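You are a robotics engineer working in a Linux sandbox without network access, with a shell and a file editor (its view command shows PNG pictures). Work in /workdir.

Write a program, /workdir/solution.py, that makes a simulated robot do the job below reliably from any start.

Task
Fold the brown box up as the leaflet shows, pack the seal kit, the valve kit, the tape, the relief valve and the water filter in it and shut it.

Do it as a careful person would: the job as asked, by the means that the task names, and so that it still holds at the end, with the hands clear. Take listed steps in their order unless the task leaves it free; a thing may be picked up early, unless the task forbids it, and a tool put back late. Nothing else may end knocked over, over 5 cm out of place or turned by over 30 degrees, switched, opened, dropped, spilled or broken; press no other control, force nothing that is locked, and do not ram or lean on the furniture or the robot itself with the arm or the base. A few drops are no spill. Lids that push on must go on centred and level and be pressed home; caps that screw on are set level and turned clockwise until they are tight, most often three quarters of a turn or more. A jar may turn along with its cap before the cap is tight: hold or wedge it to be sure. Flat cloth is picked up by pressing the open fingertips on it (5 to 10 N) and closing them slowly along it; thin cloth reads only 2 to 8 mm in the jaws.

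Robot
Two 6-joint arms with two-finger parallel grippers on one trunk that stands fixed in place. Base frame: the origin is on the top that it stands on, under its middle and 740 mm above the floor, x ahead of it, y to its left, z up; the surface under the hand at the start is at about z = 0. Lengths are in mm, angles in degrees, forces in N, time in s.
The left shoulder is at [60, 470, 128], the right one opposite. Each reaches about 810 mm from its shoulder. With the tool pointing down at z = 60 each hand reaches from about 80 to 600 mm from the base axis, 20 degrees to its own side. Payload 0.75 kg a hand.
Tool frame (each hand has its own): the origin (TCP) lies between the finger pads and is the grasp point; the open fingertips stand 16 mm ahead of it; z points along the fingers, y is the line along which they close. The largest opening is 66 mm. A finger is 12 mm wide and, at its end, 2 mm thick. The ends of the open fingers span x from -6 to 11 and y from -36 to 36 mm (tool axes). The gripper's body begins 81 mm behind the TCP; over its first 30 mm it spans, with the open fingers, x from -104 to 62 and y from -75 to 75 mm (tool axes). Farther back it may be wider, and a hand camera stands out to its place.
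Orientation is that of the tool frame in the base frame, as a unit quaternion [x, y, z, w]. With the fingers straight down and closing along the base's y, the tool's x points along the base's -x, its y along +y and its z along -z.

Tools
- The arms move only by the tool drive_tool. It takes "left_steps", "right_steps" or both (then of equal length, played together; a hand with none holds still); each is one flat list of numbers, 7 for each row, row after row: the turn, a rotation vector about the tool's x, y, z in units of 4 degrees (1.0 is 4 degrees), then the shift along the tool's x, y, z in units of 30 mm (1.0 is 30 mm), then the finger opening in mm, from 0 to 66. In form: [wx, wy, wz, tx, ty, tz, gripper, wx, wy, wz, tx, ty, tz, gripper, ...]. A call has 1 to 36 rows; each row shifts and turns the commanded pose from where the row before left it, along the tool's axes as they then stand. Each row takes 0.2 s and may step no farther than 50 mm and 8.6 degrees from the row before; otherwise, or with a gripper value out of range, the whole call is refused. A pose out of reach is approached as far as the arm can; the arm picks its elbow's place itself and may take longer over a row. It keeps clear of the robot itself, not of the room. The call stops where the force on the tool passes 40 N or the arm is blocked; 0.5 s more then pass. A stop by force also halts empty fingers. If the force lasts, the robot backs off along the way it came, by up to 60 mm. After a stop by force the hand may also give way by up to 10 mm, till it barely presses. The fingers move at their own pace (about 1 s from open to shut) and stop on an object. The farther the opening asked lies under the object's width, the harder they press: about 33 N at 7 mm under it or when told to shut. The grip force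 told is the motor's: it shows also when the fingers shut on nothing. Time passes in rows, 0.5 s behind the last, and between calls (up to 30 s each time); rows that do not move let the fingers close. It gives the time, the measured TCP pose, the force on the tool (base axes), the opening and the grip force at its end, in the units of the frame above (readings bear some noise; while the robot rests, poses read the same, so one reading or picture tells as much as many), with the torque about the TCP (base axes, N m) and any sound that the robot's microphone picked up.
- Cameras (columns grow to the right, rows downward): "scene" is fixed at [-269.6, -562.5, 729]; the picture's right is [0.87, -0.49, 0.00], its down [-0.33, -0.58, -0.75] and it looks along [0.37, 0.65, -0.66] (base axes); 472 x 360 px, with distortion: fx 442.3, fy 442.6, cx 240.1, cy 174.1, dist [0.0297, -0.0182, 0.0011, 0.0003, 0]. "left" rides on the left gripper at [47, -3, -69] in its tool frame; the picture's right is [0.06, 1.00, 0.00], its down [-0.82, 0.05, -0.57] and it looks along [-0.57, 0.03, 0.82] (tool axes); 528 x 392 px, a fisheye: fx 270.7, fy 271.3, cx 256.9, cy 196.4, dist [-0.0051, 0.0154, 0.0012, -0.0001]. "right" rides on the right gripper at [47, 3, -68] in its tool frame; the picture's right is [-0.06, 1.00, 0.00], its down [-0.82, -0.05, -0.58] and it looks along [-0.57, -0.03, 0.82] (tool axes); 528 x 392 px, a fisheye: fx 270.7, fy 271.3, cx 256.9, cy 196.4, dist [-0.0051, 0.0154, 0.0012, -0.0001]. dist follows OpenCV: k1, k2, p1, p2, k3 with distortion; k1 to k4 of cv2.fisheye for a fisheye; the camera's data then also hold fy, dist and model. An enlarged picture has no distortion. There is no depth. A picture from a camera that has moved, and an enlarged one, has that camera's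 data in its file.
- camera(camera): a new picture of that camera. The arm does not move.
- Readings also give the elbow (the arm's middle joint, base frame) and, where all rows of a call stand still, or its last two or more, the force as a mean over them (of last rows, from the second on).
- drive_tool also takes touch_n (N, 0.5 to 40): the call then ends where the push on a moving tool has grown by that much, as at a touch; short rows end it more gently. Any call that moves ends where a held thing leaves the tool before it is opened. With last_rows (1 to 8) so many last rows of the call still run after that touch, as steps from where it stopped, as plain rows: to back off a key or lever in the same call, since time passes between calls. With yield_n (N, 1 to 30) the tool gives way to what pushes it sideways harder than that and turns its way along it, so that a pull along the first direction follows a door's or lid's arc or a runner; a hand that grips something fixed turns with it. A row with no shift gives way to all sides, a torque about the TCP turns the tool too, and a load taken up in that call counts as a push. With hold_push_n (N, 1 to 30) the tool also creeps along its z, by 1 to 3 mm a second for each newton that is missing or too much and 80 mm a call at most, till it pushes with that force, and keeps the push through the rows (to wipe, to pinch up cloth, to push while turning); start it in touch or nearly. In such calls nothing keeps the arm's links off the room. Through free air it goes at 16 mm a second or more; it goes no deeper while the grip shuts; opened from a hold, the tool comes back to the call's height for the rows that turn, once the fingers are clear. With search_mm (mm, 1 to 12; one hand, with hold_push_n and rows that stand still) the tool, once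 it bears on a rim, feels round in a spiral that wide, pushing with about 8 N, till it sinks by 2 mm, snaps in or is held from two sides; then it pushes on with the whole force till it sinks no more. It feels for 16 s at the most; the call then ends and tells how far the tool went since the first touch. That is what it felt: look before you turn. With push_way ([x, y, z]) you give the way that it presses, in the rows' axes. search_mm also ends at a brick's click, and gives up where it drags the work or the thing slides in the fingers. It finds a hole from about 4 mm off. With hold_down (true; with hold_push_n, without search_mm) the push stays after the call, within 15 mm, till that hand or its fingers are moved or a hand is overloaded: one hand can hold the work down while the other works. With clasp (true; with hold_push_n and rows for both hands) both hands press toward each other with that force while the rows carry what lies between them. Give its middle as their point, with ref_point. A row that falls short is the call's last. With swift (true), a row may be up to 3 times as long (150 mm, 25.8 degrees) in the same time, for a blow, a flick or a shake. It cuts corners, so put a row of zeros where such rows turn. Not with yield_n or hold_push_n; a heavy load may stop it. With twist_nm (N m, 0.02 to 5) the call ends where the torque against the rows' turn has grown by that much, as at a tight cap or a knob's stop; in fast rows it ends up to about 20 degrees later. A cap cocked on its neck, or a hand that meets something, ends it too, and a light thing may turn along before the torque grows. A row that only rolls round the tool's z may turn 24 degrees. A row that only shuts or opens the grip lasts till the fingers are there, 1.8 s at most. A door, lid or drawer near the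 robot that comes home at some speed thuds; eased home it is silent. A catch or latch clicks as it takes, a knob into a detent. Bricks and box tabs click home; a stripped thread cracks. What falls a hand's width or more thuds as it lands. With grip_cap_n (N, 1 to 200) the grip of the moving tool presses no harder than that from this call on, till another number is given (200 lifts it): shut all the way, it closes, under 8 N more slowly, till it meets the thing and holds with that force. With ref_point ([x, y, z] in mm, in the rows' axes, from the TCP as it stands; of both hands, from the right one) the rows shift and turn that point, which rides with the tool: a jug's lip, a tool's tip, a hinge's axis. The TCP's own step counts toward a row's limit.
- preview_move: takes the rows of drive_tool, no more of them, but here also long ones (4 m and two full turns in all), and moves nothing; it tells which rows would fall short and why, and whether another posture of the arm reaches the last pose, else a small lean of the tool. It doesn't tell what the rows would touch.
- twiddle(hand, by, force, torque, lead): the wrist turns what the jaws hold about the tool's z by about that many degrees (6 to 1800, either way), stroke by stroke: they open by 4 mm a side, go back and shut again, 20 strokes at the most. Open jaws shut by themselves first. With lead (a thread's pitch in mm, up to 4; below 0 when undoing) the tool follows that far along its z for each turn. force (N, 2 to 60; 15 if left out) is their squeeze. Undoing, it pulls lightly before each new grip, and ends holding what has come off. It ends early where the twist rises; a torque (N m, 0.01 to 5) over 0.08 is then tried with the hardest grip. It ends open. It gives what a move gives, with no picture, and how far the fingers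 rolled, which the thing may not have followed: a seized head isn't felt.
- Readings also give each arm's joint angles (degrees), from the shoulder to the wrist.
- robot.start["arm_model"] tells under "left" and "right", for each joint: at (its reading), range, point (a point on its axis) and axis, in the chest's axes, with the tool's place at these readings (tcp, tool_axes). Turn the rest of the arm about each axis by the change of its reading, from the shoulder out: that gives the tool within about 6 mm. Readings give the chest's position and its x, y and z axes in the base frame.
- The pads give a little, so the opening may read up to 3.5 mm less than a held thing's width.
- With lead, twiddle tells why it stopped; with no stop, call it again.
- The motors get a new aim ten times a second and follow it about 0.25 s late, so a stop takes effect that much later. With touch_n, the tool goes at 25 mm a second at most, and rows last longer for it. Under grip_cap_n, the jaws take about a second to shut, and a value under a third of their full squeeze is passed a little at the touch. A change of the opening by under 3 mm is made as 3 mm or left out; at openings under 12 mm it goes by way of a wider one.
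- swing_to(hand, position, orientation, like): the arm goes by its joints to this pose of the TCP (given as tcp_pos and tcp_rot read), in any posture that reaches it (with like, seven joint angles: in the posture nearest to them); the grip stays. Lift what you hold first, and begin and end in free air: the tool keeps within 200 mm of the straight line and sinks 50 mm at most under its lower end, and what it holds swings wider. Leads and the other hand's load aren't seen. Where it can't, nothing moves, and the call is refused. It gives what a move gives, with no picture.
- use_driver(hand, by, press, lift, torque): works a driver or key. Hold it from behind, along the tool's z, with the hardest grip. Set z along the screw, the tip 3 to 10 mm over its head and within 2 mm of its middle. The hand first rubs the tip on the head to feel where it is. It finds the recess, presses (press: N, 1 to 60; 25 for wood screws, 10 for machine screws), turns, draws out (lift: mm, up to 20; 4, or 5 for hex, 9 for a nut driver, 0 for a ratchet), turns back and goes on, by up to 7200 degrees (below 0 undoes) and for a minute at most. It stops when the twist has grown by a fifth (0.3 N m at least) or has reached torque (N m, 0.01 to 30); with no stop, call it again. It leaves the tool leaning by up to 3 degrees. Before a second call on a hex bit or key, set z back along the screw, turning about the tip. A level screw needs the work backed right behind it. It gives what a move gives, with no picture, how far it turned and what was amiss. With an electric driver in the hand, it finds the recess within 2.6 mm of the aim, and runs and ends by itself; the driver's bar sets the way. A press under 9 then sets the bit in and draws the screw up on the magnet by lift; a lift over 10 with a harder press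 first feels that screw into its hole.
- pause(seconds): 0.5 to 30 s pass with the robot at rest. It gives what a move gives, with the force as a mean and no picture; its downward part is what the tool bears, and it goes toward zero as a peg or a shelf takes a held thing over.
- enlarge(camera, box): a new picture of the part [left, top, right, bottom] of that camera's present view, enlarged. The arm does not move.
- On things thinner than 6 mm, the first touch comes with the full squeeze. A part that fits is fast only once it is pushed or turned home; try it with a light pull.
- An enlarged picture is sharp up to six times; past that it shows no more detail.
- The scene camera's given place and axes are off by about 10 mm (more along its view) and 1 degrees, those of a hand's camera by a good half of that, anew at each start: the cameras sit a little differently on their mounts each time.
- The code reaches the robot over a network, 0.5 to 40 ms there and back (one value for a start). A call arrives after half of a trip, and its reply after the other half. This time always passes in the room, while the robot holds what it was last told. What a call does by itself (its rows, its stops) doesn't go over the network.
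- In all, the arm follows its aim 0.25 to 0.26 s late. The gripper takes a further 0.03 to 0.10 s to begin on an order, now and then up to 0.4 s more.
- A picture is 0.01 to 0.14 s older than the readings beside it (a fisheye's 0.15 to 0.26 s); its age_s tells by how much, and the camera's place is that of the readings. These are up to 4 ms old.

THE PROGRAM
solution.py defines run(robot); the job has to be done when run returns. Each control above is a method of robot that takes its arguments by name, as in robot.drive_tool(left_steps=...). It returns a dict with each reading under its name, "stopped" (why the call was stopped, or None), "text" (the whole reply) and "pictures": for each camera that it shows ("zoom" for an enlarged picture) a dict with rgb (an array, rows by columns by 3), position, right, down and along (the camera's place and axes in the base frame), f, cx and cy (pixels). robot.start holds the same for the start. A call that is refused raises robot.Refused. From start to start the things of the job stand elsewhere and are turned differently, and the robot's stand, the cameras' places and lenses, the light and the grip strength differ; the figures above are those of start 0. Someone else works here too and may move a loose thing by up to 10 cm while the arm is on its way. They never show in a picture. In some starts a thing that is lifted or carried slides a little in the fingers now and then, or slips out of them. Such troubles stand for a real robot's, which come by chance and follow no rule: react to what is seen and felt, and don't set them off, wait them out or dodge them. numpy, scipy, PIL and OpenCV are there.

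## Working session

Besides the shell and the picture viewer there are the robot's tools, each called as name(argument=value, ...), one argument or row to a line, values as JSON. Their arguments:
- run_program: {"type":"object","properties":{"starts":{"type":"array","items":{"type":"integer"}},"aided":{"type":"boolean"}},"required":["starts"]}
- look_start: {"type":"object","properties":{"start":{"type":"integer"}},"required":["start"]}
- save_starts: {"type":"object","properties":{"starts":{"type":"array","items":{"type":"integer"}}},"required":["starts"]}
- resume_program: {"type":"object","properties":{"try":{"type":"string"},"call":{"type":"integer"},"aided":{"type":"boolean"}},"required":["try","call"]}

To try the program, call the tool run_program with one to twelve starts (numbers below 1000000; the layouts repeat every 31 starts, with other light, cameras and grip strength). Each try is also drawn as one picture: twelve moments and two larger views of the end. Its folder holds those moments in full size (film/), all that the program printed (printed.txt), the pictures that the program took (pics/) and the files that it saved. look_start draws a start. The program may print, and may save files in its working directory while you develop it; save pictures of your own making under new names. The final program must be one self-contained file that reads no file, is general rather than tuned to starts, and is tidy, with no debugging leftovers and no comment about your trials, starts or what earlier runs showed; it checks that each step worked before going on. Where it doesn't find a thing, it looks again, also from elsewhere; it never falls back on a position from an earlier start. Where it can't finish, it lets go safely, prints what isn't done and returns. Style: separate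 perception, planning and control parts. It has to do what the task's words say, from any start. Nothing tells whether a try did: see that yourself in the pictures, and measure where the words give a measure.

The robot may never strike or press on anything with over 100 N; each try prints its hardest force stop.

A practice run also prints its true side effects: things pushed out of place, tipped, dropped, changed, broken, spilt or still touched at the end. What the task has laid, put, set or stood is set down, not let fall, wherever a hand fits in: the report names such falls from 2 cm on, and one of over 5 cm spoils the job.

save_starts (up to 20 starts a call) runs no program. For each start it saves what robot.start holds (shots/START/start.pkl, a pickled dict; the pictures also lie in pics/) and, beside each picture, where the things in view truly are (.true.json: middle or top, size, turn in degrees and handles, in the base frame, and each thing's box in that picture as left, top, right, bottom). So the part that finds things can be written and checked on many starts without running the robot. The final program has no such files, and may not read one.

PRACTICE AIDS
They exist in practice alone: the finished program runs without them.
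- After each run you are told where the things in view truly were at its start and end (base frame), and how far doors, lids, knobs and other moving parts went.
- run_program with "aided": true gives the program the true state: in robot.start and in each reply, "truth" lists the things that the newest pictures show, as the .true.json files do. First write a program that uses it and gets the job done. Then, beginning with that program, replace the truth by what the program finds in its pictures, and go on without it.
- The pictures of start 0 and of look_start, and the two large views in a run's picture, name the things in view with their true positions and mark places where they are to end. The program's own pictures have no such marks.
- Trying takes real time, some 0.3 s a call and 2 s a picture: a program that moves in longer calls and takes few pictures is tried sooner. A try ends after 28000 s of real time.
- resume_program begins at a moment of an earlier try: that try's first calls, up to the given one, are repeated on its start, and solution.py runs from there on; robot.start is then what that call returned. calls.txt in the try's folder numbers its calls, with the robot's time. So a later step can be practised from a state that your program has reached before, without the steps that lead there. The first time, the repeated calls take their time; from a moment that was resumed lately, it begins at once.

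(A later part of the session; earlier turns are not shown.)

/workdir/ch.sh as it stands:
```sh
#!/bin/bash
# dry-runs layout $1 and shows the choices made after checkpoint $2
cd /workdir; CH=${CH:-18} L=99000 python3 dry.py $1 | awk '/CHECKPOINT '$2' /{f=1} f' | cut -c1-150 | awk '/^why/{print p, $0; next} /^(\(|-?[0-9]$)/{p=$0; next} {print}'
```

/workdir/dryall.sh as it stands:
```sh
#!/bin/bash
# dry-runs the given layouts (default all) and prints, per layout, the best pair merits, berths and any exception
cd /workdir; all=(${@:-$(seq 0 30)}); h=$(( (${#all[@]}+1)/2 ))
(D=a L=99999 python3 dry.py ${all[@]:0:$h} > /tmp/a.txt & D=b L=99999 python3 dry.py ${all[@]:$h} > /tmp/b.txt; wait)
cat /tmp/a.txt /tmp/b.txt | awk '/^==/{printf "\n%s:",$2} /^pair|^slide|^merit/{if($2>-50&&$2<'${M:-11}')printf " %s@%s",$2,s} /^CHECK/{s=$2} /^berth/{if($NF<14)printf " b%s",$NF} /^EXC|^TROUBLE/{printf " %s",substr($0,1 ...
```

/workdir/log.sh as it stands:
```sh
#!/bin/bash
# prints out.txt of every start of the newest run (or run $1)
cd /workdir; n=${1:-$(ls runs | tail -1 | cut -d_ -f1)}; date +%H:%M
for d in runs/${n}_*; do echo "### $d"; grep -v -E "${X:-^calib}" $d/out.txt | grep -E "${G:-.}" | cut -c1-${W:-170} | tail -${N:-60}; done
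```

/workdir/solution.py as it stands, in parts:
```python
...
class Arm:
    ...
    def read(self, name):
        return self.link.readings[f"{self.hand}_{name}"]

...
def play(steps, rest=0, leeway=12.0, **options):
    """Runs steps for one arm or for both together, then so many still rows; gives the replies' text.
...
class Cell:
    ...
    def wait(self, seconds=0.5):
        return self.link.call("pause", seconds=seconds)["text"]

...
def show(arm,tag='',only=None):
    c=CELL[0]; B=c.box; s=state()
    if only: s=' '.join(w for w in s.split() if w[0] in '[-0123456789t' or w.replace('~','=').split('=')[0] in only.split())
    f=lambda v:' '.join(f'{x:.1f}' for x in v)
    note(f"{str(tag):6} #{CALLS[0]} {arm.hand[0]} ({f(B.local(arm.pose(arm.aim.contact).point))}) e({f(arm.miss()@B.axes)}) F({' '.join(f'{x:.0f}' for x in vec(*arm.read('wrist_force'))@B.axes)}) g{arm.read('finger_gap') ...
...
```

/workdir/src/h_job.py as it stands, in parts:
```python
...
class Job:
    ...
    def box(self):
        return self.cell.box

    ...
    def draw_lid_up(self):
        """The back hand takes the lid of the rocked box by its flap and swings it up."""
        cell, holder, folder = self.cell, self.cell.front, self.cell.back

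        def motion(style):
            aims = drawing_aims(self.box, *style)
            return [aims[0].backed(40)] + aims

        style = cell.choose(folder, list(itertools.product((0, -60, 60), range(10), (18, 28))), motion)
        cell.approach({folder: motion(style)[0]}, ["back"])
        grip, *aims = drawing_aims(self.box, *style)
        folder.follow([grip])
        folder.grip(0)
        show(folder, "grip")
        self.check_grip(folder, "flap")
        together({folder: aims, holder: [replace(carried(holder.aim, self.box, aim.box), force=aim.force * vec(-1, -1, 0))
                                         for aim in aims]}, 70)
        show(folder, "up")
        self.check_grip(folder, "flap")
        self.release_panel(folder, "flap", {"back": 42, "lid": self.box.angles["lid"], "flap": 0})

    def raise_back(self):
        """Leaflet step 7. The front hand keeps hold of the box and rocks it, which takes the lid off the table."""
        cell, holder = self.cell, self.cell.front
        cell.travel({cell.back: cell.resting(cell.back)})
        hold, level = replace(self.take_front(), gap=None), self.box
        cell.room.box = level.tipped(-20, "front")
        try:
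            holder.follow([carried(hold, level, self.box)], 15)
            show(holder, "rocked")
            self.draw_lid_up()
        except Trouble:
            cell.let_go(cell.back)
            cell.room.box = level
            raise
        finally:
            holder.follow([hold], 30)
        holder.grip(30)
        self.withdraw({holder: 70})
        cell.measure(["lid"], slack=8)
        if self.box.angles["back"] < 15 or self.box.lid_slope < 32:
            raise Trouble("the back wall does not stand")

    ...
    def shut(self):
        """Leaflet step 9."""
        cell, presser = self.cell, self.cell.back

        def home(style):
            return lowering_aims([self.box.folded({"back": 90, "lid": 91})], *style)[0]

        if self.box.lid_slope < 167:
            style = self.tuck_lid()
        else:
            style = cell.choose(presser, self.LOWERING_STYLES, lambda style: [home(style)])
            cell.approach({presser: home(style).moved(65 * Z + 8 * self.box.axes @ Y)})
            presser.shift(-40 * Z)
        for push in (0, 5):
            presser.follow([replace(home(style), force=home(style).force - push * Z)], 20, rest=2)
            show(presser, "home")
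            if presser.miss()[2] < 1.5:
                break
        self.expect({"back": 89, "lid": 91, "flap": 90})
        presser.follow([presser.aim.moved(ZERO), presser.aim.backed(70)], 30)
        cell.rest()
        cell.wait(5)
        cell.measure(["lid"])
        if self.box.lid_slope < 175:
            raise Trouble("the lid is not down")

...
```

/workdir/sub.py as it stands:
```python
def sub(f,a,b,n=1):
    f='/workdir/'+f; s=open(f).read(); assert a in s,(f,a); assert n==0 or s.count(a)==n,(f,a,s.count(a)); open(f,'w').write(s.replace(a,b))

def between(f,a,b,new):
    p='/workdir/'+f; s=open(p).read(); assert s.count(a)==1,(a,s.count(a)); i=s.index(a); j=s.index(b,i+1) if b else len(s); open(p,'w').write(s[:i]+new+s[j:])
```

```bash
cd /workdir; (D=a CH=6 ./ch.sh 4 s10 | head -8 > /tmp/o1 & D=b CH=6 ./ch.sh 23 s10 | head -8 > /tmp/o2; wait); cat /tmp/o1 /tmp/o2 | sed 's/box//g; s/other/o/g'
```

```text
CHECKPOINT s10 328
0 why l plinth32:-23 plinth32:-7 37:1 37:3 37:5 37:6 37:8 37:9 plinth32:-17 plinth32:-3 plinth32:-2 37:5 37:5 37:5
1 why l plinth36:-22 plinth36:-6 plinth36:2 plinth36:17 . plinth39:6 plinth39:-3 plinth39:-5 plinth36:-17 plinth36:-3 plinth36:-1 plinth36:10 plinth36:1
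2 why l plinth32:-14 37:-9 37:-4 37:4 38:7 38:8 38:9 38:10 plinth32:-17 plinth32:-3 plinth32:-2 37:5 37:5 37:5
3 why l plinth36:-10 39:0 plinth36:0 plinth36:8 34:14 plinth39:4 plinth39:-9 plinth39:-12 plinth36:-17 plinth36:-3 plinth36:-1 plinth36:10 plinth3
4 why l plinth32:-24 plinth32:-8 37:9 37:9 37:9 37:9 37:9 37:8 plinth32:-17 plinth32:-3 plinth32:-2 37:5 37:5 37:5
5 why l plinth36:-25 plinth36:-8 plinth36:8 . . plinth39:16 plinth39:11 plinth39:10 plinth36:-17 plinth36:-3 plinth36:-1 plinth36:10 plinth36:10 plinth3
merit -18.8 3
CHECKPOINT s10 353
0 why l plinth32:-13 37:1 37:1 37:3 37:5 37:6 37:8 37:9 plinth32:-3 37:0 37:5 37:5 37:5 37:5
1 why l plinth36:-14 plinth36:4 plinth36:17 . plinth39:16 plinth39:5 plinth39:0 plinth39:3 plinth36:-4 plinth36:11 plinth36:11 34:13 34:12 plinth3
2 why l plinth32:-12 37:-9 37:-4 37:4 38:7 38:8 38:9/e-2 38:10/e-3 plinth32:-3 37:0 37:5 37:5 37:5 37:5
3 why l plinth36:-11 39:0 39:9 34:15 34:14 plinth39:2 plinth39:-5/e-2 plinth39:-1/e-4 plinth36:-4 plinth36:11 plinth36:11 34:13 34:12 
4 why l plinth32:-6 37:9 37:9 37:9 37:9 37:9 37:9 37:8 plinth32:-3 37:0 37:5 37:5 37:5 37:5
5 why l plinth36:-8 plinth36:8 . . . plinth39:17 plinth39:14 plinth39:16 plinth36:-4 plinth36:11 plinth36:11 34:13 34:12 plinth36:10
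merit -10.2 4
```

```bash
cd /workdir && python3 - <<'E'
from sub import sub,between
J='src/h_job.py'
sub(J,'''        show(folder, "up")
''','''        cell.wait(5)
        show(folder, "up")
''')
sub(J,'{"back": 42, "lid": self.box','{"back": 50, "lid": self.box')
E
for a in 50 60; do ./mk.sh; sed -i "s/{\"back\": 50, \"lid\": self.box/{\"back\": $a, \"lid\": self.box/" solution.py; M=5 ./dryall.sh 4 13 19 28; done; ./mk.sh
```

```text
4: -2.9@s11
13: b8 -3.2@s11
19: -1.3@cal b4 -2.8@s10 -2.6@s11 3.9@s14
28: -2.6@s10 -2.4@s11


4: -2.8@s10 -2.7@s11 3.3@s13 3.7@s14
13: b8 -2.8@s10 -2.6@s11 3.5@s13 3.9@s14
19: -1.3@cal b4 -2.5@s10 -2.3@s11 4.9@s13 4.8@s14
28: -2.4@s10 -2.1@s11
```

```bash
cd /workdir && python3 - <<'E'
from sub import sub
sub('src/h_job.py','self.box.lid_slope < 32','self.box.lid_slope < 44')
E
./mk.sh; python3 -c "compile(open('solution.py').read(),'s','exec')"; cat dev/e.py
```

```text
def exp(c,at):
    j=go(c,at)
```

run_program(
  starts=[100,105,109,143,49,221,236,245],
  aided=true,
)

```text
start 100: the program ran to its end; ended at 329 s after 203 calls; force stops 0; side effects: kit box is still touched; kit box right side is still touched; picture: runs/061_start100/film.png
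truly, at the start (base frame, mm): brown box middle [32.0, 149.0, 2.0], turned 0.0 degrees; seal kit middle [20.0, -194.0, 22.0], turned -12.0 degrees; brown box inside top [32.0, 151.0, 3.0], turned 0.0 degrees; valve kit middle [4.0, -292.0, 22.0], turned -7.0 degrees; tape middle [119.0, -210.0, 21.0], turned -100.0 degrees; relief valve middle [107.0, -310.0, 23.0], turned -100.0 degrees; water filter middle [199.0, -275.0, 23.0], turned -10.0 degrees; brown box right lid wing middle [155.0, 364.0, 2.0], turned to 0.0 degrees (shut 90.0, open 0.0); spares board middle [96.0, -257.0, 6.0], turned -100.0 degrees; brown box right back ear middle [165.0, 257.0, 2.0], turned to 0.0 degrees (shut 90.0, open 0.0); orange t-shirt middle [616.0, -284.0, 46.0], its own corners (two of the hem, then the upper outer ends) [[518.0, -241.0, 2.0], [550.0, -260.0, 1.0], [520.0, -324.0, 30.0], [520.0, -309.0, 4.0]], the middle of its top edge [675.0, -305.0, 79.0], 12% lying open; brown box lid middle [33.0, 361.0, 2.0], turned to 0.0 degrees (shut 90.0, open 0.0)
truly, at the end (base frame, mm): brown box middle [-180.0, 182.0, 1.0], turned -6.0 degrees; seal kit middle [20.0, -194.0, 22.0], turned -12.0 degrees; brown box inside top [-180.0, 183.0, 3.0], turned -6.0 degrees; valve kit middle [4.0, -292.0, 22.0], turned -7.0 degrees; tape middle [119.0, -210.0, 21.0], turned -100.0 degrees; relief valve middle [107.0, -310.0, 23.0], turned -100.0 degrees; water filter middle [199.0, -275.0, 23.0], turned -10.0 degrees; brown box right side middle [-48.0, 167.0, 2.0], turned to -0.1 degrees (shut 90.0, open 0.0); brown box right back ear middle [-36.0, 274.0, 2.0], turned to 0.6 degrees (shut 90.0, open 0.0); brown box right front ear middle [-60.0, 60.0, 2.0], turned to 0.5 degrees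 (shut 90.0, open 0.0); brown box front wall middle [-192.0, 74.0, 2.0], turned to 0.2 degrees (shut 90.0, open 0.0); brown box back wall middle [-169.0, 289.0, 1.0], turned to 0.0 degrees (shut 90.0, open 0.0); brown box wall top middle [-195.0, 44.0, 2.0], turned to -0.0 degrees (shut 90.0, open 0.0); brown box inner wall middle [-199.0, 15.0, 2.0], turned to -0.0 degrees (shut 90.0, open 0.0); brown box right lid wing middle [-35.0, 382.0, 2.0], turned to 0.1 degrees (shut 90.0, open 0.0); brown box lid middle [-157.0, 392.0, 1.0], turned to -0.0 degrees (shut 90.0, open 0.0)
truly, parts that move: brown box right lid wing turns from 90 (shut) to 0 (open) degrees: 0 at the start, 0 to 0.1 on the way, 0.1 at the end; brown box right back ear turns from 90 (shut) to 0 (open) degrees: 0 at the start, 0 to 0.6 on the way, 0.6 at the end; brown box lid turns from 90 (shut) to 0 (open) degrees: 0 at the start, -0.1 to 0 on the way, -0 at the end; brown box right side turns from 90 (shut) to 0 (open) degrees: 0 at the start, -0.1 to 2.2 on the way, -0.1 at the end; brown box back wall turns from 90 (shut) to 0 (open) degrees: -0 at the start, -0 to 0.1 on the way, 0 at the end; brown box right front ear turns from 90 (shut) to 0 (open) degrees: -0 at the start, -0 to 0.5 on the way, 0.5 at the end; brown box front wall turns from 90 (shut) to 0 (open) degrees: -0 at the start, -0 to 0.5 on the way, 0.2 at the end; brown box left back ear turns from 90 (shut) to 0 (open) degrees: 0 at the start, 0 to 0 on the way, 0 at the end
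Trying again: a move fell short.
Trying again: a move fell short.
Trying again: a move fell short.
Trying again: the right side does not stand.

start 105: the program ran to its end; ended at 844 s after 564 calls; force stops 0; side effects: none; picture: runs/061_start105/film.png
truly, at the start (base frame, mm): brown box middle [67.0, 179.0, 2.0], turned 26.0 degrees; seal kit middle [10.0, -130.0, 22.0], turned -8.0 degrees; brown box inside top [67.0, 181.0, 3.0], turned 26.0 degrees; valve kit middle [1.0, -230.0, 22.0], turned -3.0 degrees; tape middle [110.0, -140.0, 21.0], turned -96.0 degrees; relief valve middle [105.0, -240.0, 23.0], turned -96.0 degrees; water filter middle [195.0, -198.0, 23.0], turned -6.0 degrees; box leaflet middle [372.0, -34.0, 133.0], turned -93.0 degrees; brown box inner wall middle [140.0, 28.0, 2.0], turned to -0.0 degrees (shut 90.0, open 0.0); brown box right front ear middle [234.0, 140.0, 2.0], turned to -0.0 degrees (shut 90.0, open 0.0); brown box wall top middle [127.0, 55.0, 2.0], turned to -0.0 degrees (shut 90.0, open 0.0); brown box front wall middle [114.0, 82.0, 2.0], turned to -0.0 degrees (shut 90.0, open 0.0); spares board middle [90.0, -188.0, 6.0], turned -96.0 degrees; brown box right side middle [187.0, 237.0, 2.0], turned to 0.0 degrees (shut 90.0, open 0.0); orange t-shirt middle [616.0, -284.0, 46.0], its own corners (two of the hem, then the upper outer ends) [[518.0, -241.0, 2.0], [550.0, -260.0, 1.0], [520.0, -324.0, 30.0], [520.0, -309.0, 4.0]], the middle of its top edge [675.0, -305.0, 79.0], 12% lying open; brown box left side middle [-53.0, 122.0, 2.0], turned to 0.0 degrees (shut 90.0, open 0.0)
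truly, at the end (base frame, mm): brown box middle [167.0, 34.0, 2.0], turned -4.0 degrees; seal kit middle [10.0, -130.0, 22.0], turned -8.0 degrees; brown box inside top [167.0, 36.0, 3.0], turned -4.0 degrees; valve kit middle [1.0, -230.0, 22.0], turned -3.0 degrees; tape middle [110.0, -140.0, 21.0], turned -96.0 degrees; relief valve middle [105.0, -240.0, 23.0], turned -96.0 degrees; water filter middle [195.0, -198.0, 23.0], turned -6.0 degrees; brown box wall top middle [161.0, -44.0, 55.0], turned to 79.1 degrees (shut 90.0, open 0.0); brown box inner wall middle [161.0, -40.0, 30.0], turned to 100.0 degrees (shut 90.0, open 0.0); brown box front wall middle [161.0, -47.0, 28.0], turned to 89.6 degrees (shut 90.0, open 0.0); brown box lid flap middle [187.0, 292.0, 146.0], turned to -0.1 degrees (shut 90.0, open 0.0); brown box left front ear middle [84.0, -38.0, 28.0], turned to 89.6 degrees (shut 90.0, open 0.0); brown box right side middle [273.0, 26.0, 28.0], turned to 91.2 degrees (shut 90.0, open 0.0); brown box left side middle [61.0, 43.0, 28.0], turned to 89.8 degrees (shut 90.0, open 0.0); brown box lid middle [181.0, 216.0, 84.0], turned to -0.5 degrees (shut 90.0, open 0.0); spares board middle [90.0, -188.0, 6.0], turned -96.0 degrees
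truly, parts that move: brown box inner wall turns from 90 (shut) to 0 (open) degrees: -0 at the start, -0.6 to 109.8 on the way, 100 at the end; brown box right front ear turns from 90 (shut) to 0 (open) degrees: -0 at the start, -69.9 to 151.3 on the way, 89.6 at the end; brown box wall top turns from 90 (shut) to 0 (open) degrees: -0 at the start, -0.7 to 97.3 on the way, 79.1 at the end; brown box front wall turns from 90 (shut) to 0 (open) degrees: -0 at the start, -0.2 to 90.4 on the way, 89.6 at the end; brown box right side turns from 90 (shut) to 0 (open) degrees: 0 at the start, 0 to 158.4 on the way, 91.2 at the end; brown box left side turns from 90 (shut) to 0 (open) degrees: 0 at the start, 0 to 158.1 on the way, 89.8 at the end; brown box right back ear turns from 90 (shut) to 0 (open) degrees: 0 at the start, -69.9 to 155.8 on the way, 91.4 at the end; brown box back wall turns from 90 (shut) to 0 (open) degrees: -0 at the start, -0.7 to 0.6 on the way, 0 at the end
Trying again: the right side does not stand.
Trying again: the back wall does not stand.
Trying again: the back wall does not stand.
Trying again: the back wall does not stand.
Trying again: the back wall does not stand.

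start 109: the program ran to its end; ended at 659 s after 433 calls; force stops 0; side effects: none; picture: runs/061_start109/film.png
truly, at the start (base frame, mm): brown box middle [192.0, -58.0, 2.0], turned 170.0 degrees; seal kit middle [236.0, 209.0, 22.0], turned 178.0 degrees; brown box inside top [192.0, -60.0, 3.0], turned 170.0 degrees; valve kit middle [236.0, 309.0, 22.0], turned -177.0 degrees; tape middle [136.0, 209.0, 21.0], turned 90.0 degrees; relief valve middle [131.0, 309.0, 23.0], turned 90.0 degrees; water filter middle [46.0, 259.0, 23.0], turned -180.0 degrees; brown box left front ear middle [342.0, 23.0, 2.0], turned to -0.0 degrees (shut 90.0, open 0.0); brown box front wall middle [212.0, 48.0, 2.0], turned to -0.0 degrees (shut 90.0, open 0.0); brown box left side middle [323.0, -82.0, 2.0], turned to 0.0 degrees (shut 90.0, open 0.0); brown box wall top middle [217.0, 77.0, 2.0], turned to -0.0 degrees (shut 90.0, open 0.0); brown box inner wall middle [222.0, 106.0, 2.0], turned to -0.0 degrees (shut 90.0, open 0.0); brown box left back ear middle [304.0, -188.0, 2.0], turned to 0.0 degrees (shut 90.0, open 0.0); brown box back wall middle [173.0, -165.0, 2.0], turned to -0.0 degrees (shut 90.0, open 0.0); brown box right front ear middle [81.0, 71.0, 2.0], turned to -0.0 degrees (shut 90.0, open 0.0); brown box right side middle [61.0, -35.0, 2.0], turned to 0.0 degrees (shut 90.0, open 0.0)
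truly, at the end (base frame, mm): brown box middle [177.0, -37.0, 2.0], turned 173.0 degrees; seal kit middle [236.0, 209.0, 22.0], turned 178.0 degrees; brown box inside top [177.0, -38.0, 3.0], turned 173.0 degrees; valve kit middle [236.0, 309.0, 22.0], turned -177.0 degrees; tape middle [136.0, 209.0, 21.0], turned 90.0 degrees; relief valve middle [131.0, 309.0, 23.0], turned 90.0 degrees; water filter middle [46.0, 259.0, 23.0], turned -180.0 degrees; brown box wall top middle [187.0, 41.0, 55.0], turned to 77.9 degrees (shut 90.0, open 0.0); brown box inner wall middle [187.0, 38.0, 30.0], turned to 101.2 degrees (shut 90.0, open 0.0); brown box front wall middle [187.0, 45.0, 28.0], turned to 89.6 degrees (shut 90.0, open 0.0); brown box lid flap middle [146.0, -291.0, 149.0], turned to -0.1 degrees (shut 90.0, open 0.0); brown box right front ear middle [111.0, 51.0, 28.0], turned to 89.6 degrees (shut 90.0, open 0.0); brown box left side middle [283.0, -50.0, 28.0], turned to 91.3 degrees (shut 90.0, open 0.0); brown box right side middle [72.0, -24.0, 28.0], turned to 90.8 degrees (shut 90.0, open 0.0); brown box lid middle [155.0, -216.0, 85.0], turned to -0.2 degrees (shut 90.0, open 0.0); brown box left back ear middle [244.0, -123.0, 27.0], turned to 90.3 degrees (shut 90.0, open 0.0)
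truly, parts that move: brown box left front ear turns from 90 (shut) to 0 (open) degrees: -0 at the start, -69.6 to 152.5 on the way, 89.6 at the end; brown box front wall turns from 90 (shut) to 0 (open) degrees: -0 at the start, -0.3 to 90.4 on the way, 89.6 at the end; brown box left side turns from 90 (shut) to 0 (open) degrees: 0 at the start, 0 to 158.3 on the way, 91.3 at the end; brown box wall top turns from 90 (shut) to 0 (open) degrees: -0 at the start, -0.6 to 97.6 on the way, 77.9 at the end; brown box inner wall turns from 90 (shut) to 0 (open) degrees: -0 at the start, -0.6 to 110 on the way, 101.2 at the end; brown box left back ear turns from 90 (shut) to 0 (open) degrees: 0 at the start, -69.6 to 154.8 on the way, 90.3 at the end; brown box back wall turns from 90 (shut) to 0 (open) degrees: -0 at the start, -0.9 to 1 on the way, -0.6 at the end; brown box right front ear turns from 90 (shut) to 0 (open) degrees: -0 at the start, -68.3 to 148.8 on the way, 89.6 at the end
Trying again: the back wall does not stand.
Trying again: the back wall does not stand.
Trying again: the back wall does not stand.
Trying again: the back wall does not stand.

start 143: the program ran to its end; ended at 699 s after 459 calls; force stops 0; side effects: none; picture: runs/061_start143/film.png
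truly, at the start (base frame, mm): brown box middle [91.0, 187.0, 2.0], turned 1.0 degrees; seal kit middle [28.0, -139.0, 22.0], turned -4.0 degrees; brown box inside top [91.0, 189.0, 3.0], turned 1.0 degrees; valve kit middle [24.0, -239.0, 22.0], turned 1.0 degrees; tape middle [128.0, -142.0, 21.0], turned -92.0 degrees; relief valve middle [129.0, -242.0, 23.0], turned -92.0 degrees; water filter middle [216.0, -195.0, 23.0], turned -2.0 degrees; box leaflet middle [399.0, 113.0, 133.0], turned -86.0 degrees; brown box right front ear middle [225.0, 81.0, 2.0], turned to -0.0 degrees (shut 90.0, open 0.0); brown box inner wall middle [92.0, 20.0, 2.0], turned to -0.0 degrees (shut 90.0, open 0.0); brown box wall top middle [92.0, 49.0, 2.0], turned to -0.0 degrees (shut 90.0, open 0.0); brown box right side middle [224.0, 189.0, 2.0], turned to 0.0 degrees (shut 90.0, open 0.0); brown box front wall middle [92.0, 79.0, 2.0], turned to -0.0 degrees (shut 90.0, open 0.0); spares board middle [111.0, -192.0, 6.0], turned -92.0 degrees; brown box right back ear middle [223.0, 296.0, 2.0], turned to 0.0 degrees (shut 90.0, open 0.0); brown box left front ear middle [-41.0, 79.0, 2.0], turned to -0.0 degrees (shut 90.0, open 0.0)
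truly, at the end (base frame, mm): brown box middle [175.0, 55.0, 2.0], turned 7.0 degrees; seal kit middle [28.0, -139.0, 22.0], turned -4.0 degrees; brown box inside top [175.0, 56.0, 3.0], turned 7.0 degrees; valve kit middle [24.0, -239.0, 22.0], turned 1.0 degrees; tape middle [128.0, -142.0, 21.0], turned -92.0 degrees; relief valve middle [129.0, -242.0, 23.0], turned -92.0 degrees; water filter middle [216.0, -195.0, 23.0], turned -2.0 degrees; brown box wall top middle [185.0, -23.0, 55.0], turned to 78.1 degrees (shut 90.0, open 0.0); brown box inner wall middle [184.0, -20.0, 30.0], turned to 100.9 degrees (shut 90.0, open 0.0); brown box front wall middle [185.0, -27.0, 28.0], turned to 89.6 degrees (shut 90.0, open 0.0); brown box lid flap middle [142.0, 311.0, 146.0], turned to -1.0 degrees (shut 90.0, open 0.0); brown box left front ear middle [108.0, -33.0, 28.0], turned to 89.6 degrees (shut 90.0, open 0.0); brown box right side middle [280.0, 68.0, 28.0], turned to 91.2 degrees (shut 90.0, open 0.0); brown box lid middle [152.0, 235.0, 84.0], turned to -0.5 degrees (shut 90.0, open 0.0); brown box left side middle [69.0, 41.0, 28.0], turned to 89.9 degrees (shut 90.0, open 0.0); brown box right back ear middle [241.0, 141.0, 27.0], turned to 91.5 degrees (shut 90.0, open 0.0)
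truly, parts that move: brown box right front ear turns from 90 (shut) to 0 (open) degrees: -0 at the start, -65.5 to 152.9 on the way, 89.6 at the end; brown box inner wall turns from 90 (shut) to 0 (open) degrees: -0 at the start, -0.1 to 110.7 on the way, 100.9 at the end; brown box wall top turns from 90 (shut) to 0 (open) degrees: -0 at the start, -0.3 to 97.4 on the way, 78.1 at the end; brown box right side turns from 90 (shut) to 0 (open) degrees: 0 at the start, 0 to 157.2 on the way, 91.2 at the end; brown box front wall turns from 90 (shut) to 0 (open) degrees: -0 at the start, -0.1 to 90.5 on the way, 89.6 at the end; brown box right back ear turns from 90 (shut) to 0 (open) degrees: 0 at the start, -65.4 to 155.9 on the way, 91.5 at the end; brown box left front ear turns from 90 (shut) to 0 (open) degrees: -0 at the start, -70.1 to 144.7 on the way, 89.6 at the end; brown box back wall turns from 90 (shut) to 0 (open) degrees: -0 at the start, -0.2 to 0.9 on the way, 0.1 at the end
Trying again: the back wall does not stand.
Trying again: the back wall does not stand.
Trying again: the back wall does not stand.
Trying again: the back wall does not stand.

start 49: the program ran to its end; ended at 892 s after 588 calls; force stops 0; side effects: none; picture: runs/061_start49/film.png
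truly, at the start (base frame, mm): brown box middle [60.0, 172.0, 2.0], turned -20.0 degrees; seal kit middle [13.0, -190.0, 22.0], turned -8.0 degrees; brown box inside top [60.0, 174.0, 3.0], turned -20.0 degrees; valve kit middle [3.0, -289.0, 22.0], turned -3.0 degrees; tape middle [112.0, -200.0, 21.0], turned -96.0 degrees; relief valve middle [107.0, -300.0, 23.0], turned -96.0 degrees; water filter middle [197.0, -259.0, 23.0], turned -6.0 degrees; box leaflet middle [395.0, 110.0, 133.0], turned -97.0 degrees; brown box right front ear middle [149.0, 26.0, 2.0], turned to -0.0 degrees (shut 90.0, open 0.0); brown box right side middle [185.0, 128.0, 2.0], turned to 0.0 degrees (shut 90.0, open 0.0); brown box right back ear middle [221.0, 229.0, 2.0], turned to 0.0 degrees (shut 90.0, open 0.0); brown box front wall middle [23.0, 70.0, 2.0], turned to -0.0 degrees (shut 90.0, open 0.0); brown box wall top middle [13.0, 42.0, 2.0], turned to -0.0 degrees (shut 90.0, open 0.0); spares board middle [92.0, -248.0, 6.0], turned -96.0 degrees; brown box inner wall middle [3.0, 14.0, 2.0], turned to 0.0 degrees (shut 90.0, open 0.0); brown box back wall middle [96.0, 274.0, 2.0], turned to -0.0 degrees (shut 90.0, open 0.0)
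truly, at the end (base frame, mm): brown box middle [159.0, 54.0, 2.0], turned 2.0 degrees; seal kit middle [13.0, -190.0, 22.0], turned -8.0 degrees; brown box inside top [159.0, 56.0, 3.0], turned 2.0 degrees; valve kit middle [3.0, -289.0, 22.0], turned -3.0 degrees; tape middle [112.0, -200.0, 21.0], turned -96.0 degrees; relief valve middle [107.0, -300.0, 23.0], turned -96.0 degrees; water filter middle [197.0, -259.0, 23.0], turned -6.0 degrees; brown box wall top middle [162.0, -24.0, 55.0], turned to 79.2 degrees (shut 90.0, open 0.0); brown box inner wall middle [162.0, -20.0, 30.0], turned to 99.9 degrees (shut 90.0, open 0.0); brown box front wall middle [162.0, -27.0, 28.0], turned to 89.6 degrees (shut 90.0, open 0.0); brown box lid flap middle [151.0, 316.0, 142.0], turned to -0.5 degrees (shut 90.0, open 0.0); brown box left front ear middle [84.0, -27.0, 28.0], turned to 89.6 degrees (shut 90.0, open 0.0); brown box right side middle [265.0, 58.0, 28.0], turned to 91.3 degrees (shut 90.0, open 0.0); brown box left side middle [53.0, 51.0, 28.0], turned to 89.9 degrees (shut 90.0, open 0.0); brown box lid middle [153.0, 238.0, 81.0], turned to -0.6 degrees (shut 90.0, open 0.0); brown box right back ear middle [233.0, 135.0, 27.0], turned to 90.6 degrees (shut 90.0, open 0.0)
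truly, parts that move: brown box right front ear turns from 90 (shut) to 0 (open) degrees: -0 at the start, -69.2 to 149.7 on the way, 89.6 at the end; brown box right side turns from 90 (shut) to 0 (open) degrees: 0 at the start, 0 to 158.5 on the way, 91.3 at the end; brown box right back ear turns from 90 (shut) to 0 (open) degrees: 0 at the start, -69.2 to 155 on the way, 90.6 at the end; brown box front wall turns from 90 (shut) to 0 (open) degrees: -0 at the start, -0.9 to 90.4 on the way, 89.6 at the end; brown box wall top turns from 90 (shut) to 0 (open) degrees: -0 at the start, -0.5 to 97.4 on the way, 79.2 at the end; brown box inner wall turns from 90 (shut) to 0 (open) degrees: 0 at the start, -1.1 to 108.7 on the way, 99.9 at the end; brown box back wall turns from 90 (shut) to 0 (open) degrees: -0 at the start, -0.5 to 1.1 on the way, 0 at the end; brown box right lid wing turns from 90 (shut) to 0 (open) degrees: 0 at the start, 0 to 0 on the way, 0 at the end
Trying again: stopped in row 4 (left hand): the arm was blocked (hand on something outside); the commanded pose is now the measured one.
Trying again: a move fell short.
Trying again: stopped in row 3 (left hand): the arm was blocked (hand on something outside); the commanded pose is now the measured one.
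Trying again: the front wall does not rise.
Trying again: the back wall does not stand.
Trying again: the back wall does not stand.
Trying again: the back wall does not stand.
Trying again: the back wall does not stand.

start 221: the program ran to its end; ended at 697 s after 484 calls; force stops 1, the hardest at 40 N; side effects: kit box is still touched; picture: runs/061_start221/film.png
truly, at the start (base frame, mm): brown box middle [56.0, 180.0, 2.0], turned 6.0 degrees; seal kit middle [27.0, -151.0, 22.0], turned 3.0 degrees; brown box inside top [55.0, 182.0, 3.0], turned 6.0 degrees; valve kit middle [36.0, -251.0, 22.0], turned 8.0 degrees; tape middle [127.0, -142.0, 21.0], turned -85.0 degrees; relief valve middle [141.0, -241.0, 23.0], turned -85.0 degrees; water filter middle [221.0, -183.0, 23.0], turned 5.0 degrees; brown box right lid wing middle [154.0, 407.0, 2.0], turned to 0.0 degrees (shut 90.0, open 0.0); brown box right back ear middle [176.0, 302.0, 2.0], turned to 0.0 degrees (shut 90.0, open 0.0); brown box right side middle [188.0, 195.0, 2.0], turned to 0.0 degrees (shut 90.0, open 0.0); box leaflet middle [450.0, 85.0, 133.0], turned -98.0 degrees; brown box lid middle [33.0, 390.0, 2.0], turned to 0.0 degrees (shut 90.0, open 0.0); spares board middle [116.0, -193.0, 6.0], turned -85.0 degrees; orange t-shirt middle [617.0, -284.0, 46.0], its own corners (two of the hem, then the upper outer ends) [[518.0, -241.0, 2.0], [550.0, -259.0, 1.0], [520.0, -323.0, 30.0], [520.0, -309.0, 4.0]], the middle of its top edge [675.0, -305.0, 79.0], 12% lying open; brown box back wall middle [44.0, 288.0, 2.0], turned to -0.0 degrees (shut 90.0, open 0.0)
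truly, at the end (base frame, mm): brown box middle [194.0, 51.0, 1.0], turned -3.0 degrees; seal kit middle [27.0, -152.0, 22.0], turned 3.0 degrees; brown box inside top [194.0, 53.0, 3.0], turned -3.0 degrees; valve kit middle [36.0, -251.0, 22.0], turned 8.0 degrees; tape middle [127.0, -142.0, 21.0], turned -85.0 degrees; relief valve middle [141.0, -241.0, 23.0], turned -85.0 degrees; water filter middle [221.0, -183.0, 23.0], turned 5.0 degrees; brown box back wall middle [198.0, 153.0, 18.0], turned to 38.8 degrees (shut 90.0, open 0.0); brown box right back ear middle [274.0, 125.0, 27.0], turned to 90.5 degrees (shut 90.0, open 0.0); brown box left back ear middle [120.0, 133.0, 28.0], turned to 89.6 degrees (shut 90.0, open 0.0); brown box lid flap middle [205.0, 296.0, 160.0], turned to 1.1 degrees (shut 90.0, open 0.0); brown box right side middle [299.0, 46.0, 28.0], turned to 91.3 degrees (shut 90.0, open 0.0); brown box left side middle [87.0, 56.0, 28.0], turned to 90.4 degrees (shut 90.0, open 0.0); brown box inner wall middle [190.0, -24.0, 30.0], turned to 99.2 degrees (shut 90.0, open 0.0); brown box front wall middle [190.0, -31.0, 28.0], turned to 89.6 degrees (shut 90.0, open 0.0); brown box wall top middle [190.0, -28.0, 55.0], turned to 79.9 degrees (shut 90.0, open 0.0)
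truly, parts that move: brown box right lid wing turns from 90 (shut) to 0 (open) degrees: 0 at the start, 0 to 0.1 on the way, 0.1 at the end; brown box right back ear turns from 90 (shut) to 0 (open) degrees: 0 at the start, -69.8 to 155 on the way, 90.5 at the end; brown box right side turns from 90 (shut) to 0 (open) degrees: 0 at the start, 0 to 158.5 on the way, 91.3 at the end; brown box lid turns from 90 (shut) to 0 (open) degrees: 0 at the start, -0.6 to 18.5 on the way, 6.7 at the end; brown box back wall turns from 90 (shut) to 0 (open) degrees: -0 at the start, -0.2 to 39.8 on the way, 38.8 at the end; brown box right front ear turns from 90 (shut) to 0 (open) degrees: -0 at the start, -69.9 to 149.5 on the way, 89.6 at the end; brown box front wall turns from 90 (shut) to 0 (open) degrees: -0 at the start, -1.2 to 90.3 on the way, 89.6 at the end; brown box wall top turns from 90 (shut) to 0 (open) degrees: -0 at the start, -0.7 to 97.6 on the way, 79.9 at the end
Trying again: stopped in row 15 (left hand): the force on the tool passed its limit at 40 N (the readings are from after the stop); the commanded pose is now the measured one.
Trying again: the back wall does not stand.
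Trying again: the back wall does not stand.
Trying again: the left hand has no room to work.
Trying again: the left hand has no room to work.
Trying again: the left hand has no room to work.
Trying again: the left hand has no room to work.

start 236: the program ran to its end; ended at 675 s after 444 calls; force stops 0; side effects: none; picture: runs/061_start236/film.png
truly, at the start (base frame, mm): brown box middle [91.0, 188.0, 2.0], turned 1.0 degrees; seal kit middle [28.0, -139.0, 22.0], turned -4.0 degrees; brown box inside top [91.0, 189.0, 3.0], turned 1.0 degrees; valve kit middle [24.0, -239.0, 22.0], turned 1.0 degrees; tape middle [128.0, -142.0, 21.0], turned -92.0 degrees; relief valve middle [129.0, -242.0, 23.0], turned -92.0 degrees; water filter middle [216.0, -195.0, 23.0], turned -2.0 degrees; box leaflet middle [399.0, 113.0, 133.0], turned -86.0 degrees; brown box right front ear middle [225.0, 81.0, 2.0], turned to -0.0 degrees (shut 90.0, open 0.0); brown box right side middle [224.0, 189.0, 2.0], turned to 0.0 degrees (shut 90.0, open 0.0); brown box inner wall middle [92.0, 20.0, 2.0], turned to -0.0 degrees (shut 90.0, open 0.0); brown box wall top middle [92.0, 49.0, 2.0], turned to -0.0 degrees (shut 90.0, open 0.0); brown box front wall middle [92.0, 79.0, 2.0], turned to -0.0 degrees (shut 90.0, open 0.0); spares board middle [111.0, -192.0, 6.0], turned -92.0 degrees; brown box right back ear middle [223.0, 296.0, 2.0], turned to 0.0 degrees (shut 90.0, open 0.0); brown box left front ear middle [-41.0, 79.0, 2.0], turned to -0.0 degrees (shut 90.0, open 0.0)
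truly, at the end (base frame, mm): brown box middle [157.0, 63.0, 2.0], turned 8.0 degrees; seal kit middle [28.0, -139.0, 22.0], turned -4.0 degrees; brown box inside top [157.0, 64.0, 3.0], turned 8.0 degrees; valve kit middle [24.0, -239.0, 22.0], turned 1.0 degrees; tape middle [128.0, -142.0, 21.0], turned -92.0 degrees; relief valve middle [129.0, -242.0, 23.0], turned -92.0 degrees; water filter middle [216.0, -195.0, 23.0], turned -2.0 degrees; brown box wall top middle [168.0, -15.0, 55.0], turned to 77.9 degrees (shut 90.0, open 0.0); brown box inner wall middle [168.0, -11.0, 30.0], turned to 101.1 degrees (shut 90.0, open 0.0); brown box front wall middle [169.0, -18.0, 28.0], turned to 89.6 degrees (shut 90.0, open 0.0); brown box lid flap middle [122.0, 313.0, 152.0], turned to -0.1 degrees (shut 90.0, open 0.0); brown box left front ear middle [92.0, -26.0, 27.0], turned to 89.6 degrees (shut 90.0, open 0.0); brown box right side middle [262.0, 77.0, 28.0], turned to 91.2 degrees (shut 90.0, open 0.0); brown box left side middle [52.0, 48.0, 28.0], turned to 91.1 degrees (shut 90.0, open 0.0); brown box lid middle [132.0, 240.0, 87.0], turned to 1.3 degrees (shut 90.0, open 0.0); brown box right lid wing middle [253.0, 260.0, 89.0], turned to 0.0 degrees (shut 90.0, open 0.0)
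truly, parts that move: brown box right front ear turns from 90 (shut) to 0 (open) degrees: -0 at the start, -68.3 to 153.5 on the way, 89.6 at the end; brown box right side turns from 90 (shut) to 0 (open) degrees: 0 at the start, 0 to 157.9 on the way, 91.2 at the end; brown box inner wall turns from 90 (shut) to 0 (open) degrees: -0 at the start, -1.6 to 109.9 on the way, 101.1 at the end; brown box wall top turns from 90 (shut) to 0 (open) degrees: -0 at the start, -0.2 to 97.7 on the way, 77.9 at the end; brown box front wall turns from 90 (shut) to 0 (open) degrees: -0 at the start, -1.7 to 90.5 on the way, 89.6 at the end; brown box right back ear turns from 90 (shut) to 0 (open) degrees: 0 at the start, -68.3 to 154 on the way, 90.3 at the end; brown box left front ear turns from 90 (shut) to 0 (open) degrees: -0 at the start, -67.6 to 151.1 on the way, 89.6 at the end; brown box back wall turns from 90 (shut) to 0 (open) degrees: -0 at the start, -0.1 to 1.2 on the way, 0.1 at the end
Trying again: the back wall does not stand.
Trying again: the back wall does not stand.
Trying again: the back wall does not stand.
Trying again: the back wall does not stand.

start 245: the program ran to its end; ended at 832 s after 537 calls; force stops 0; side effects: kit box is still touched; picture: runs/061_start245/film.png
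truly, at the start (base frame, mm): brown box middle [43.0, 183.0, 2.0], turned -5.0 degrees; seal kit middle [4.0, -207.0, 22.0], turned 8.0 degrees; brown box inside top [43.0, 184.0, 3.0], turned -5.0 degrees; valve kit middle [21.0, -305.0, 22.0], turned 13.0 degrees; tape middle [102.0, -189.0, 21.0], turned -80.0 degrees; relief valve middle [124.0, -287.0, 23.0], turned -80.0 degrees; water filter middle [199.0, -223.0, 23.0], turned 10.0 degrees; box leaflet middle [430.0, 119.0, 133.0], turned -75.0 degrees; brown box right front ear middle [167.0, 64.0, 2.0], turned to -0.0 degrees (shut 90.0, open 0.0); brown box right side middle [176.0, 171.0, 2.0], turned to 0.0 degrees (shut 90.0, open 0.0); spares board middle [96.0, -241.0, 6.0], turned -80.0 degrees; brown box wall top middle [32.0, 45.0, 2.0], turned to -0.0 degrees (shut 90.0, open 0.0); brown box inner wall middle [29.0, 16.0, 2.0], turned to -0.0 degrees (shut 90.0, open 0.0); brown box front wall middle [34.0, 75.0, 2.0], turned to -0.0 degrees (shut 90.0, open 0.0); brown box right back ear middle [185.0, 279.0, 2.0], turned to 0.0 degrees (shut 90.0, open 0.0); orange t-shirt middle [617.0, -284.0, 46.0], its own corners (two of the hem, then the upper outer ends) [[518.0, -241.0, 2.0], [550.0, -259.0, 1.0], [520.0, -323.0, 30.0], [520.0, -309.0, 4.0]], the middle of its top edge [675.0, -305.0, 79.0], 12% lying open
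truly, at the end (base frame, mm): brown box middle [170.0, 39.0, 1.0], turned 14.0 degrees; seal kit middle [4.0, -207.0, 22.0], turned 8.0 degrees; brown box inside top [170.0, 41.0, 3.0], turned 14.0 degrees; valve kit middle [21.0, -305.0, 22.0], turned 13.0 degrees; tape middle [102.0, -189.0, 21.0], turned -80.0 degrees; relief valve middle [124.0, -287.0, 23.0], turned -80.0 degrees; water filter middle [199.0, -223.0, 23.0], turned 10.0 degrees; brown box back wall middle [144.0, 141.0, 14.0], turned to 28.6 degrees (shut 90.0, open 0.0); brown box right back ear middle [225.0, 134.0, 27.0], turned to 90.3 degrees (shut 90.0, open 0.0); brown box left back ear middle [76.0, 96.0, 27.0], turned to 89.8 degrees (shut 90.0, open 0.0); brown box left lid wing middle [32.0, 189.0, 92.0], turned to 103.5 degrees (shut 90.0, open 0.0); brown box right side middle [273.0, 66.0, 28.0], turned to 91.2 degrees (shut 90.0, open 0.0); brown box left side middle [67.0, 13.0, 28.0], turned to 91.2 degrees (shut 90.0, open 0.0); brown box inner wall middle [188.0, -33.0, 30.0], turned to 100.6 degrees (shut 90.0, open 0.0); brown box lid middle [124.0, 222.0, 74.0], turned to 9.6 degrees (shut 90.0, open 0.0); brown box lid flap middle [104.0, 298.0, 134.0], turned to -1.8 degrees (shut 90.0, open 0.0)
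truly, parts that move: brown box right front ear turns from 90 (shut) to 0 (open) degrees: -0 at the start, -69.4 to 151 on the way, 89.6 at the end; brown box right side turns from 90 (shut) to 0 (open) degrees: 0 at the start, 0 to 158.2 on the way, 91.2 at the end; brown box wall top turns from 90 (shut) to 0 (open) degrees: -0 at the start, -0.8 to 97.5 on the way, 78.4 at the end; brown box inner wall turns from 90 (shut) to 0 (open) degrees: -0 at the start, -1.6 to 109.2 on the way, 100.6 at the end; brown box front wall turns from 90 (shut) to 0 (open) degrees: -0 at the start, -0.4 to 90.4 on the way, 89.6 at the end; brown box right back ear turns from 90 (shut) to 0 (open) degrees: 0 at the start, -69.4 to 154.8 on the way, 90.3 at the end; brown box back wall turns from 90 (shut) to 0 (open) degrees: -0 at the start, -0.7 to 52.8 on the way, 28.6 at the end; brown box right lid wing turns from 90 (shut) to 0 (open) degrees: 0 at the start, 0 to 0.2 on the way, 0.1 at the end
Trying again: the back wall does not stand.
Trying again: the back wall does not stand.
Trying again: the left wing is not between the fingers.
Trying again: the left wing has sprung back.
Trying again: the left wing is not between the fingers.
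Trying again: the left wing is not between the fingers.
```

```bash
cd /workdir && G='^(TROUBLE|EXC|real|  !)' W=150 N=9 ./log.sh | grep -v "click"
```

```text
19:05
### runs/061_start100
  ! ["right hand out of reach, approached as far as the arm can: row 4 (row 4: the arm would meet the robot's body; short by 14.0 mm and 1.0 degrees)"
TROUBLE #93 a move fell short | play < work < lift_edge < fold_side [-11 148 -1] 
  ! ['left hand out of reach, approached as far as the arm can: row 5 (row 5: the arm would meet the other arm; short by 5.0 mm and 1.0 degrees)']
  ! ['left hand out of reach, approached as far as the arm can: row 5 (row 5: the arm would meet the other arm; short by 5.0 mm and 1.0 degrees)']
TROUBLE #159 the right side does not stand | fold_side [-104 174 -9] rs=1
  ! ['right hand out of reach, approached as far as the arm can: row 5 (row 5: the arm would meet the other arm; short by 5.0 mm and 0.0 degrees)']
TROUBLE #203 the left arm does not reach | steps_along < work < lift_edge < fold_side [-180 182 -6] rbe=1
EXC steps_along:1441 < work:1871 < lift_edge:1888 < fold_side:1925 < attempt:2367 < go:2494 < exp:2521 < run:2463 <run_path>.Trouble: the left arm doe
real 707 cpu 33 [-180 182 -6] rbe=1
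### runs/061_start105
TROUBLE #106 the right side does not stand | fold_side [65 170 28] rs=1
TROUBLE #411 the back wall does not stand | raise_back [166 29 -2] rim=80 inner=99 lid=-1 flap=-1 rw~-1
TROUBLE #449 the back wall does not stand | raise_back [166 34 -2] rim=80 inner=100 flap=-1 rw~-1
TROUBLE #488 the back wall does not stand | raise_back [167 34 -3] rim=79 inner=100 rw~-1
TROUBLE #526 the back wall does not stand | raise_back [168 34 -4] rim=79 inner=100 rw~-1
TROUBLE #564 the back wall does not stand | raise_back [167 34 -4] rim=79 inner=100 rw~-1
EXC raise_back:2083 < attempt:2367 < go:2494 < exp:2521 < run:2463 <run_path>.Trouble: the back wall does not stand
real 1984 cpu 65 [167 34 -4] rim=79 inner=100 rw~-1
### runs/061_start109
TROUBLE #281 the back wall does not stand | raise_back [180 -26 175] rim=79 inner=100 back~-1 lid~1 flap=-1
TROUBLE #319 the back wall does not stand | raise_back [181 -29 174] rim=78 inner=100 back~-1 flap=1
TROUBLE #357 the back wall does not stand | raise_back [179 -31 174] rim=79 inner=100 back~-1
TROUBLE #395 the back wall does not stand | raise_back [178 -34 173] rim=79 inner=100 back~-1
TROUBLE #433 the back wall does not stand | raise_back [177 -37 173] rim=78 inner=101 back~-1
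EXC raise_back:2083 < attempt:2367 < go:2494 < exp:2521 < run:2463 <run_path>.Trouble: the back wall does not stand
real 1587 cpu 54 [177 -37 173] rim=78 inner=101 back~-1
### runs/061_start143
TROUBLE #304 the back wall does not stand | raise_back [174 39 6] rim=79 inner=100 lid~1 flap=-1
TROUBLE #342 the back wall does not stand | raise_back [174 43 7] rim=79 inner=100 flap=-1
TROUBLE #381 the back wall does not stand | raise_back [174 45 7] rim=79 inner=100 flap=-1
TROUBLE #420 the back wall does not stand | raise_back [175 50 7] rim=79 inner=100 flap=-1
TROUBLE #459 the back wall does not stand | raise_back [175 55 7] rim=78 inner=101 flap=-1
EXC raise_back:2083 < attempt:2367 < go:2494 < exp:2521 < run:2463 <run_path>.Trouble: the back wall does not stand
real 1648 cpu 57 [175 55 7] rim=78 inner=101 flap=-1
### runs/061_start221
TROUBLE #320 the back wall does not stand | raise_back [194 32 -3] rim=80 inner=100 lid~8 flap=-1
TROUBLE #358 the back wall does not stand | raise_back [195 44 -3] rim=80 inner=99 lid=7
TROUBLE #408 the left hand has no room to work | choose < _dch < fold_wing [195 49 -3] rim~80 inner=99 back=40 lid=7 flap=1 lw~1
TROUBLE #427 the left hand has no room to work | choose < _dch < fold_wing [195 49 -3] rim~80 inner=99 back=39 lid=7 flap=1 lw~1
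TROUBLE #446 the left hand has no room to work | choose < _dch < fold_wing [194 49 -3] rim~80 inner=99 back=39 lid=7 flap=1 lw~1
TROUBLE #465 the left hand has no room to work | choose < _dch < fold_wing [194 50 -3] rim~80 inner=99 back=39 lid=7 flap=1 lw~1
TROUBLE #484 the left hand has no room to work | choose < _dch < fold_wing [194 51 -3] rim=80 inner=99 back=39 lid~7 flap=1 lw~1
EXC choose:1570 < _dch:2518 < fold_wing:2126 < attempt:2367 < go:2494 < exp:2521 < run:2463 <run_path>.Trouble: the left hand has no room to work
real 1676 cpu 59 [194 51 -3] rim=80 inner=99 back=39 lid~7 flap=1 lw~1
### runs/061_start236
TROUBLE #289 the back wall does not stand | raise_back [166 36 7] rim=79 inner=100 lid~2 flap=-1
TROUBLE #327 the back wall does not stand | raise_back [164 42 7] rim=78 inner=101 lid~2
TROUBLE #366 the back wall does not stand | raise_back [163 48 7] rim=78 inner=101 lid=1 flap=-1
TROUBLE #405 the back wall does not stand | raise_back [159 55 8] rim=78 inner=101 lid~2
TROUBLE #444 the back wall does not stand | raise_back [157 63 8] rim=78 inner=101 lid=1
EXC raise_back:2083 < attempt:2367 < go:2494 < exp:2521 < run:2463 <run_path>.Trouble: the back wall does not stand
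real 1545 cpu 54 [157 63 8] rim=78 inner=101 lid=1
### runs/061_start245
TROUBLE #413 the left wing is not between the fingers | check_grip < turn_panel < fold_wing [174 38 15] rim~78 inner=101 back=42 lid=12 lw=1
  ! ['stopped in row 3 (left hand): the held thing left the tool; the commanded pose is now the measured one']
  ! ['stopped in row 1 (left hand): the held thing left the tool; the commanded pose is now the measured one']
TROUBLE #452 the left wing has sprung back | fold_wing [174 44 15] rim~78 inner=101 back=39 lid=12 lw=103
TROUBLE #477 the left wing is not between the fingers | check_grip < turn_panel < fold_wing [174 43 15] rim~78 inner=101 back=39 lid=11 lw=103
TROUBLE #500 the left wing is not between the fingers | check_grip < turn_panel < fold_wing [173 41 15] rim~78 inner=101 back=20 lid=30 lw=72
TROUBLE #537 the left wing has sprung back | fold_wing [170 39 14] rim~78 inner=101 back=29 lid=10 flap=-2 lw=104
EXC fold_wing:2144 < attempt:2367 < go:2494 < exp:2521 < run:2463 <run_path>.Trouble: the left wing has sprung back
real 1875 cpu 60 [170 39 14] rim~78 inner=101 back=29 lid=10 flap=-2 lw=104
### runs/061_start49
TROUBLE #332 the front wall does not rise | lift_front [168 191 -1] rs=92 rbe=91 rfe=88 ls=92 lbe=89 lfe~86
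TROUBLE #436 the back wall does not stand | raise_back [164 30 2] rim=80 inner=99 lid~1
TROUBLE #474 the back wall does not stand | raise_back [164 37 2] rim=80 inner=100
TROUBLE #512 the back wall does not stand | raise_back [162 43 2] rim=79 inner=100 lid=-1 flap=-1
TROUBLE #550 the back wall does not stand | raise_back [161 47 2] rim=79 inner=100 lid=-1 flap=-1
TROUBLE #588 the back wall does not stand | raise_back [159 54 2] rim=79 inner=100 lid=-1
EXC raise_back:2083 < attempt:2367 < go:2494 < exp:2521 < run:2463 <run_path>.Trouble: the back wall does not stand
real 1987 cpu 74 [159 54 2] rim=79 inner=100 lid=-1
```

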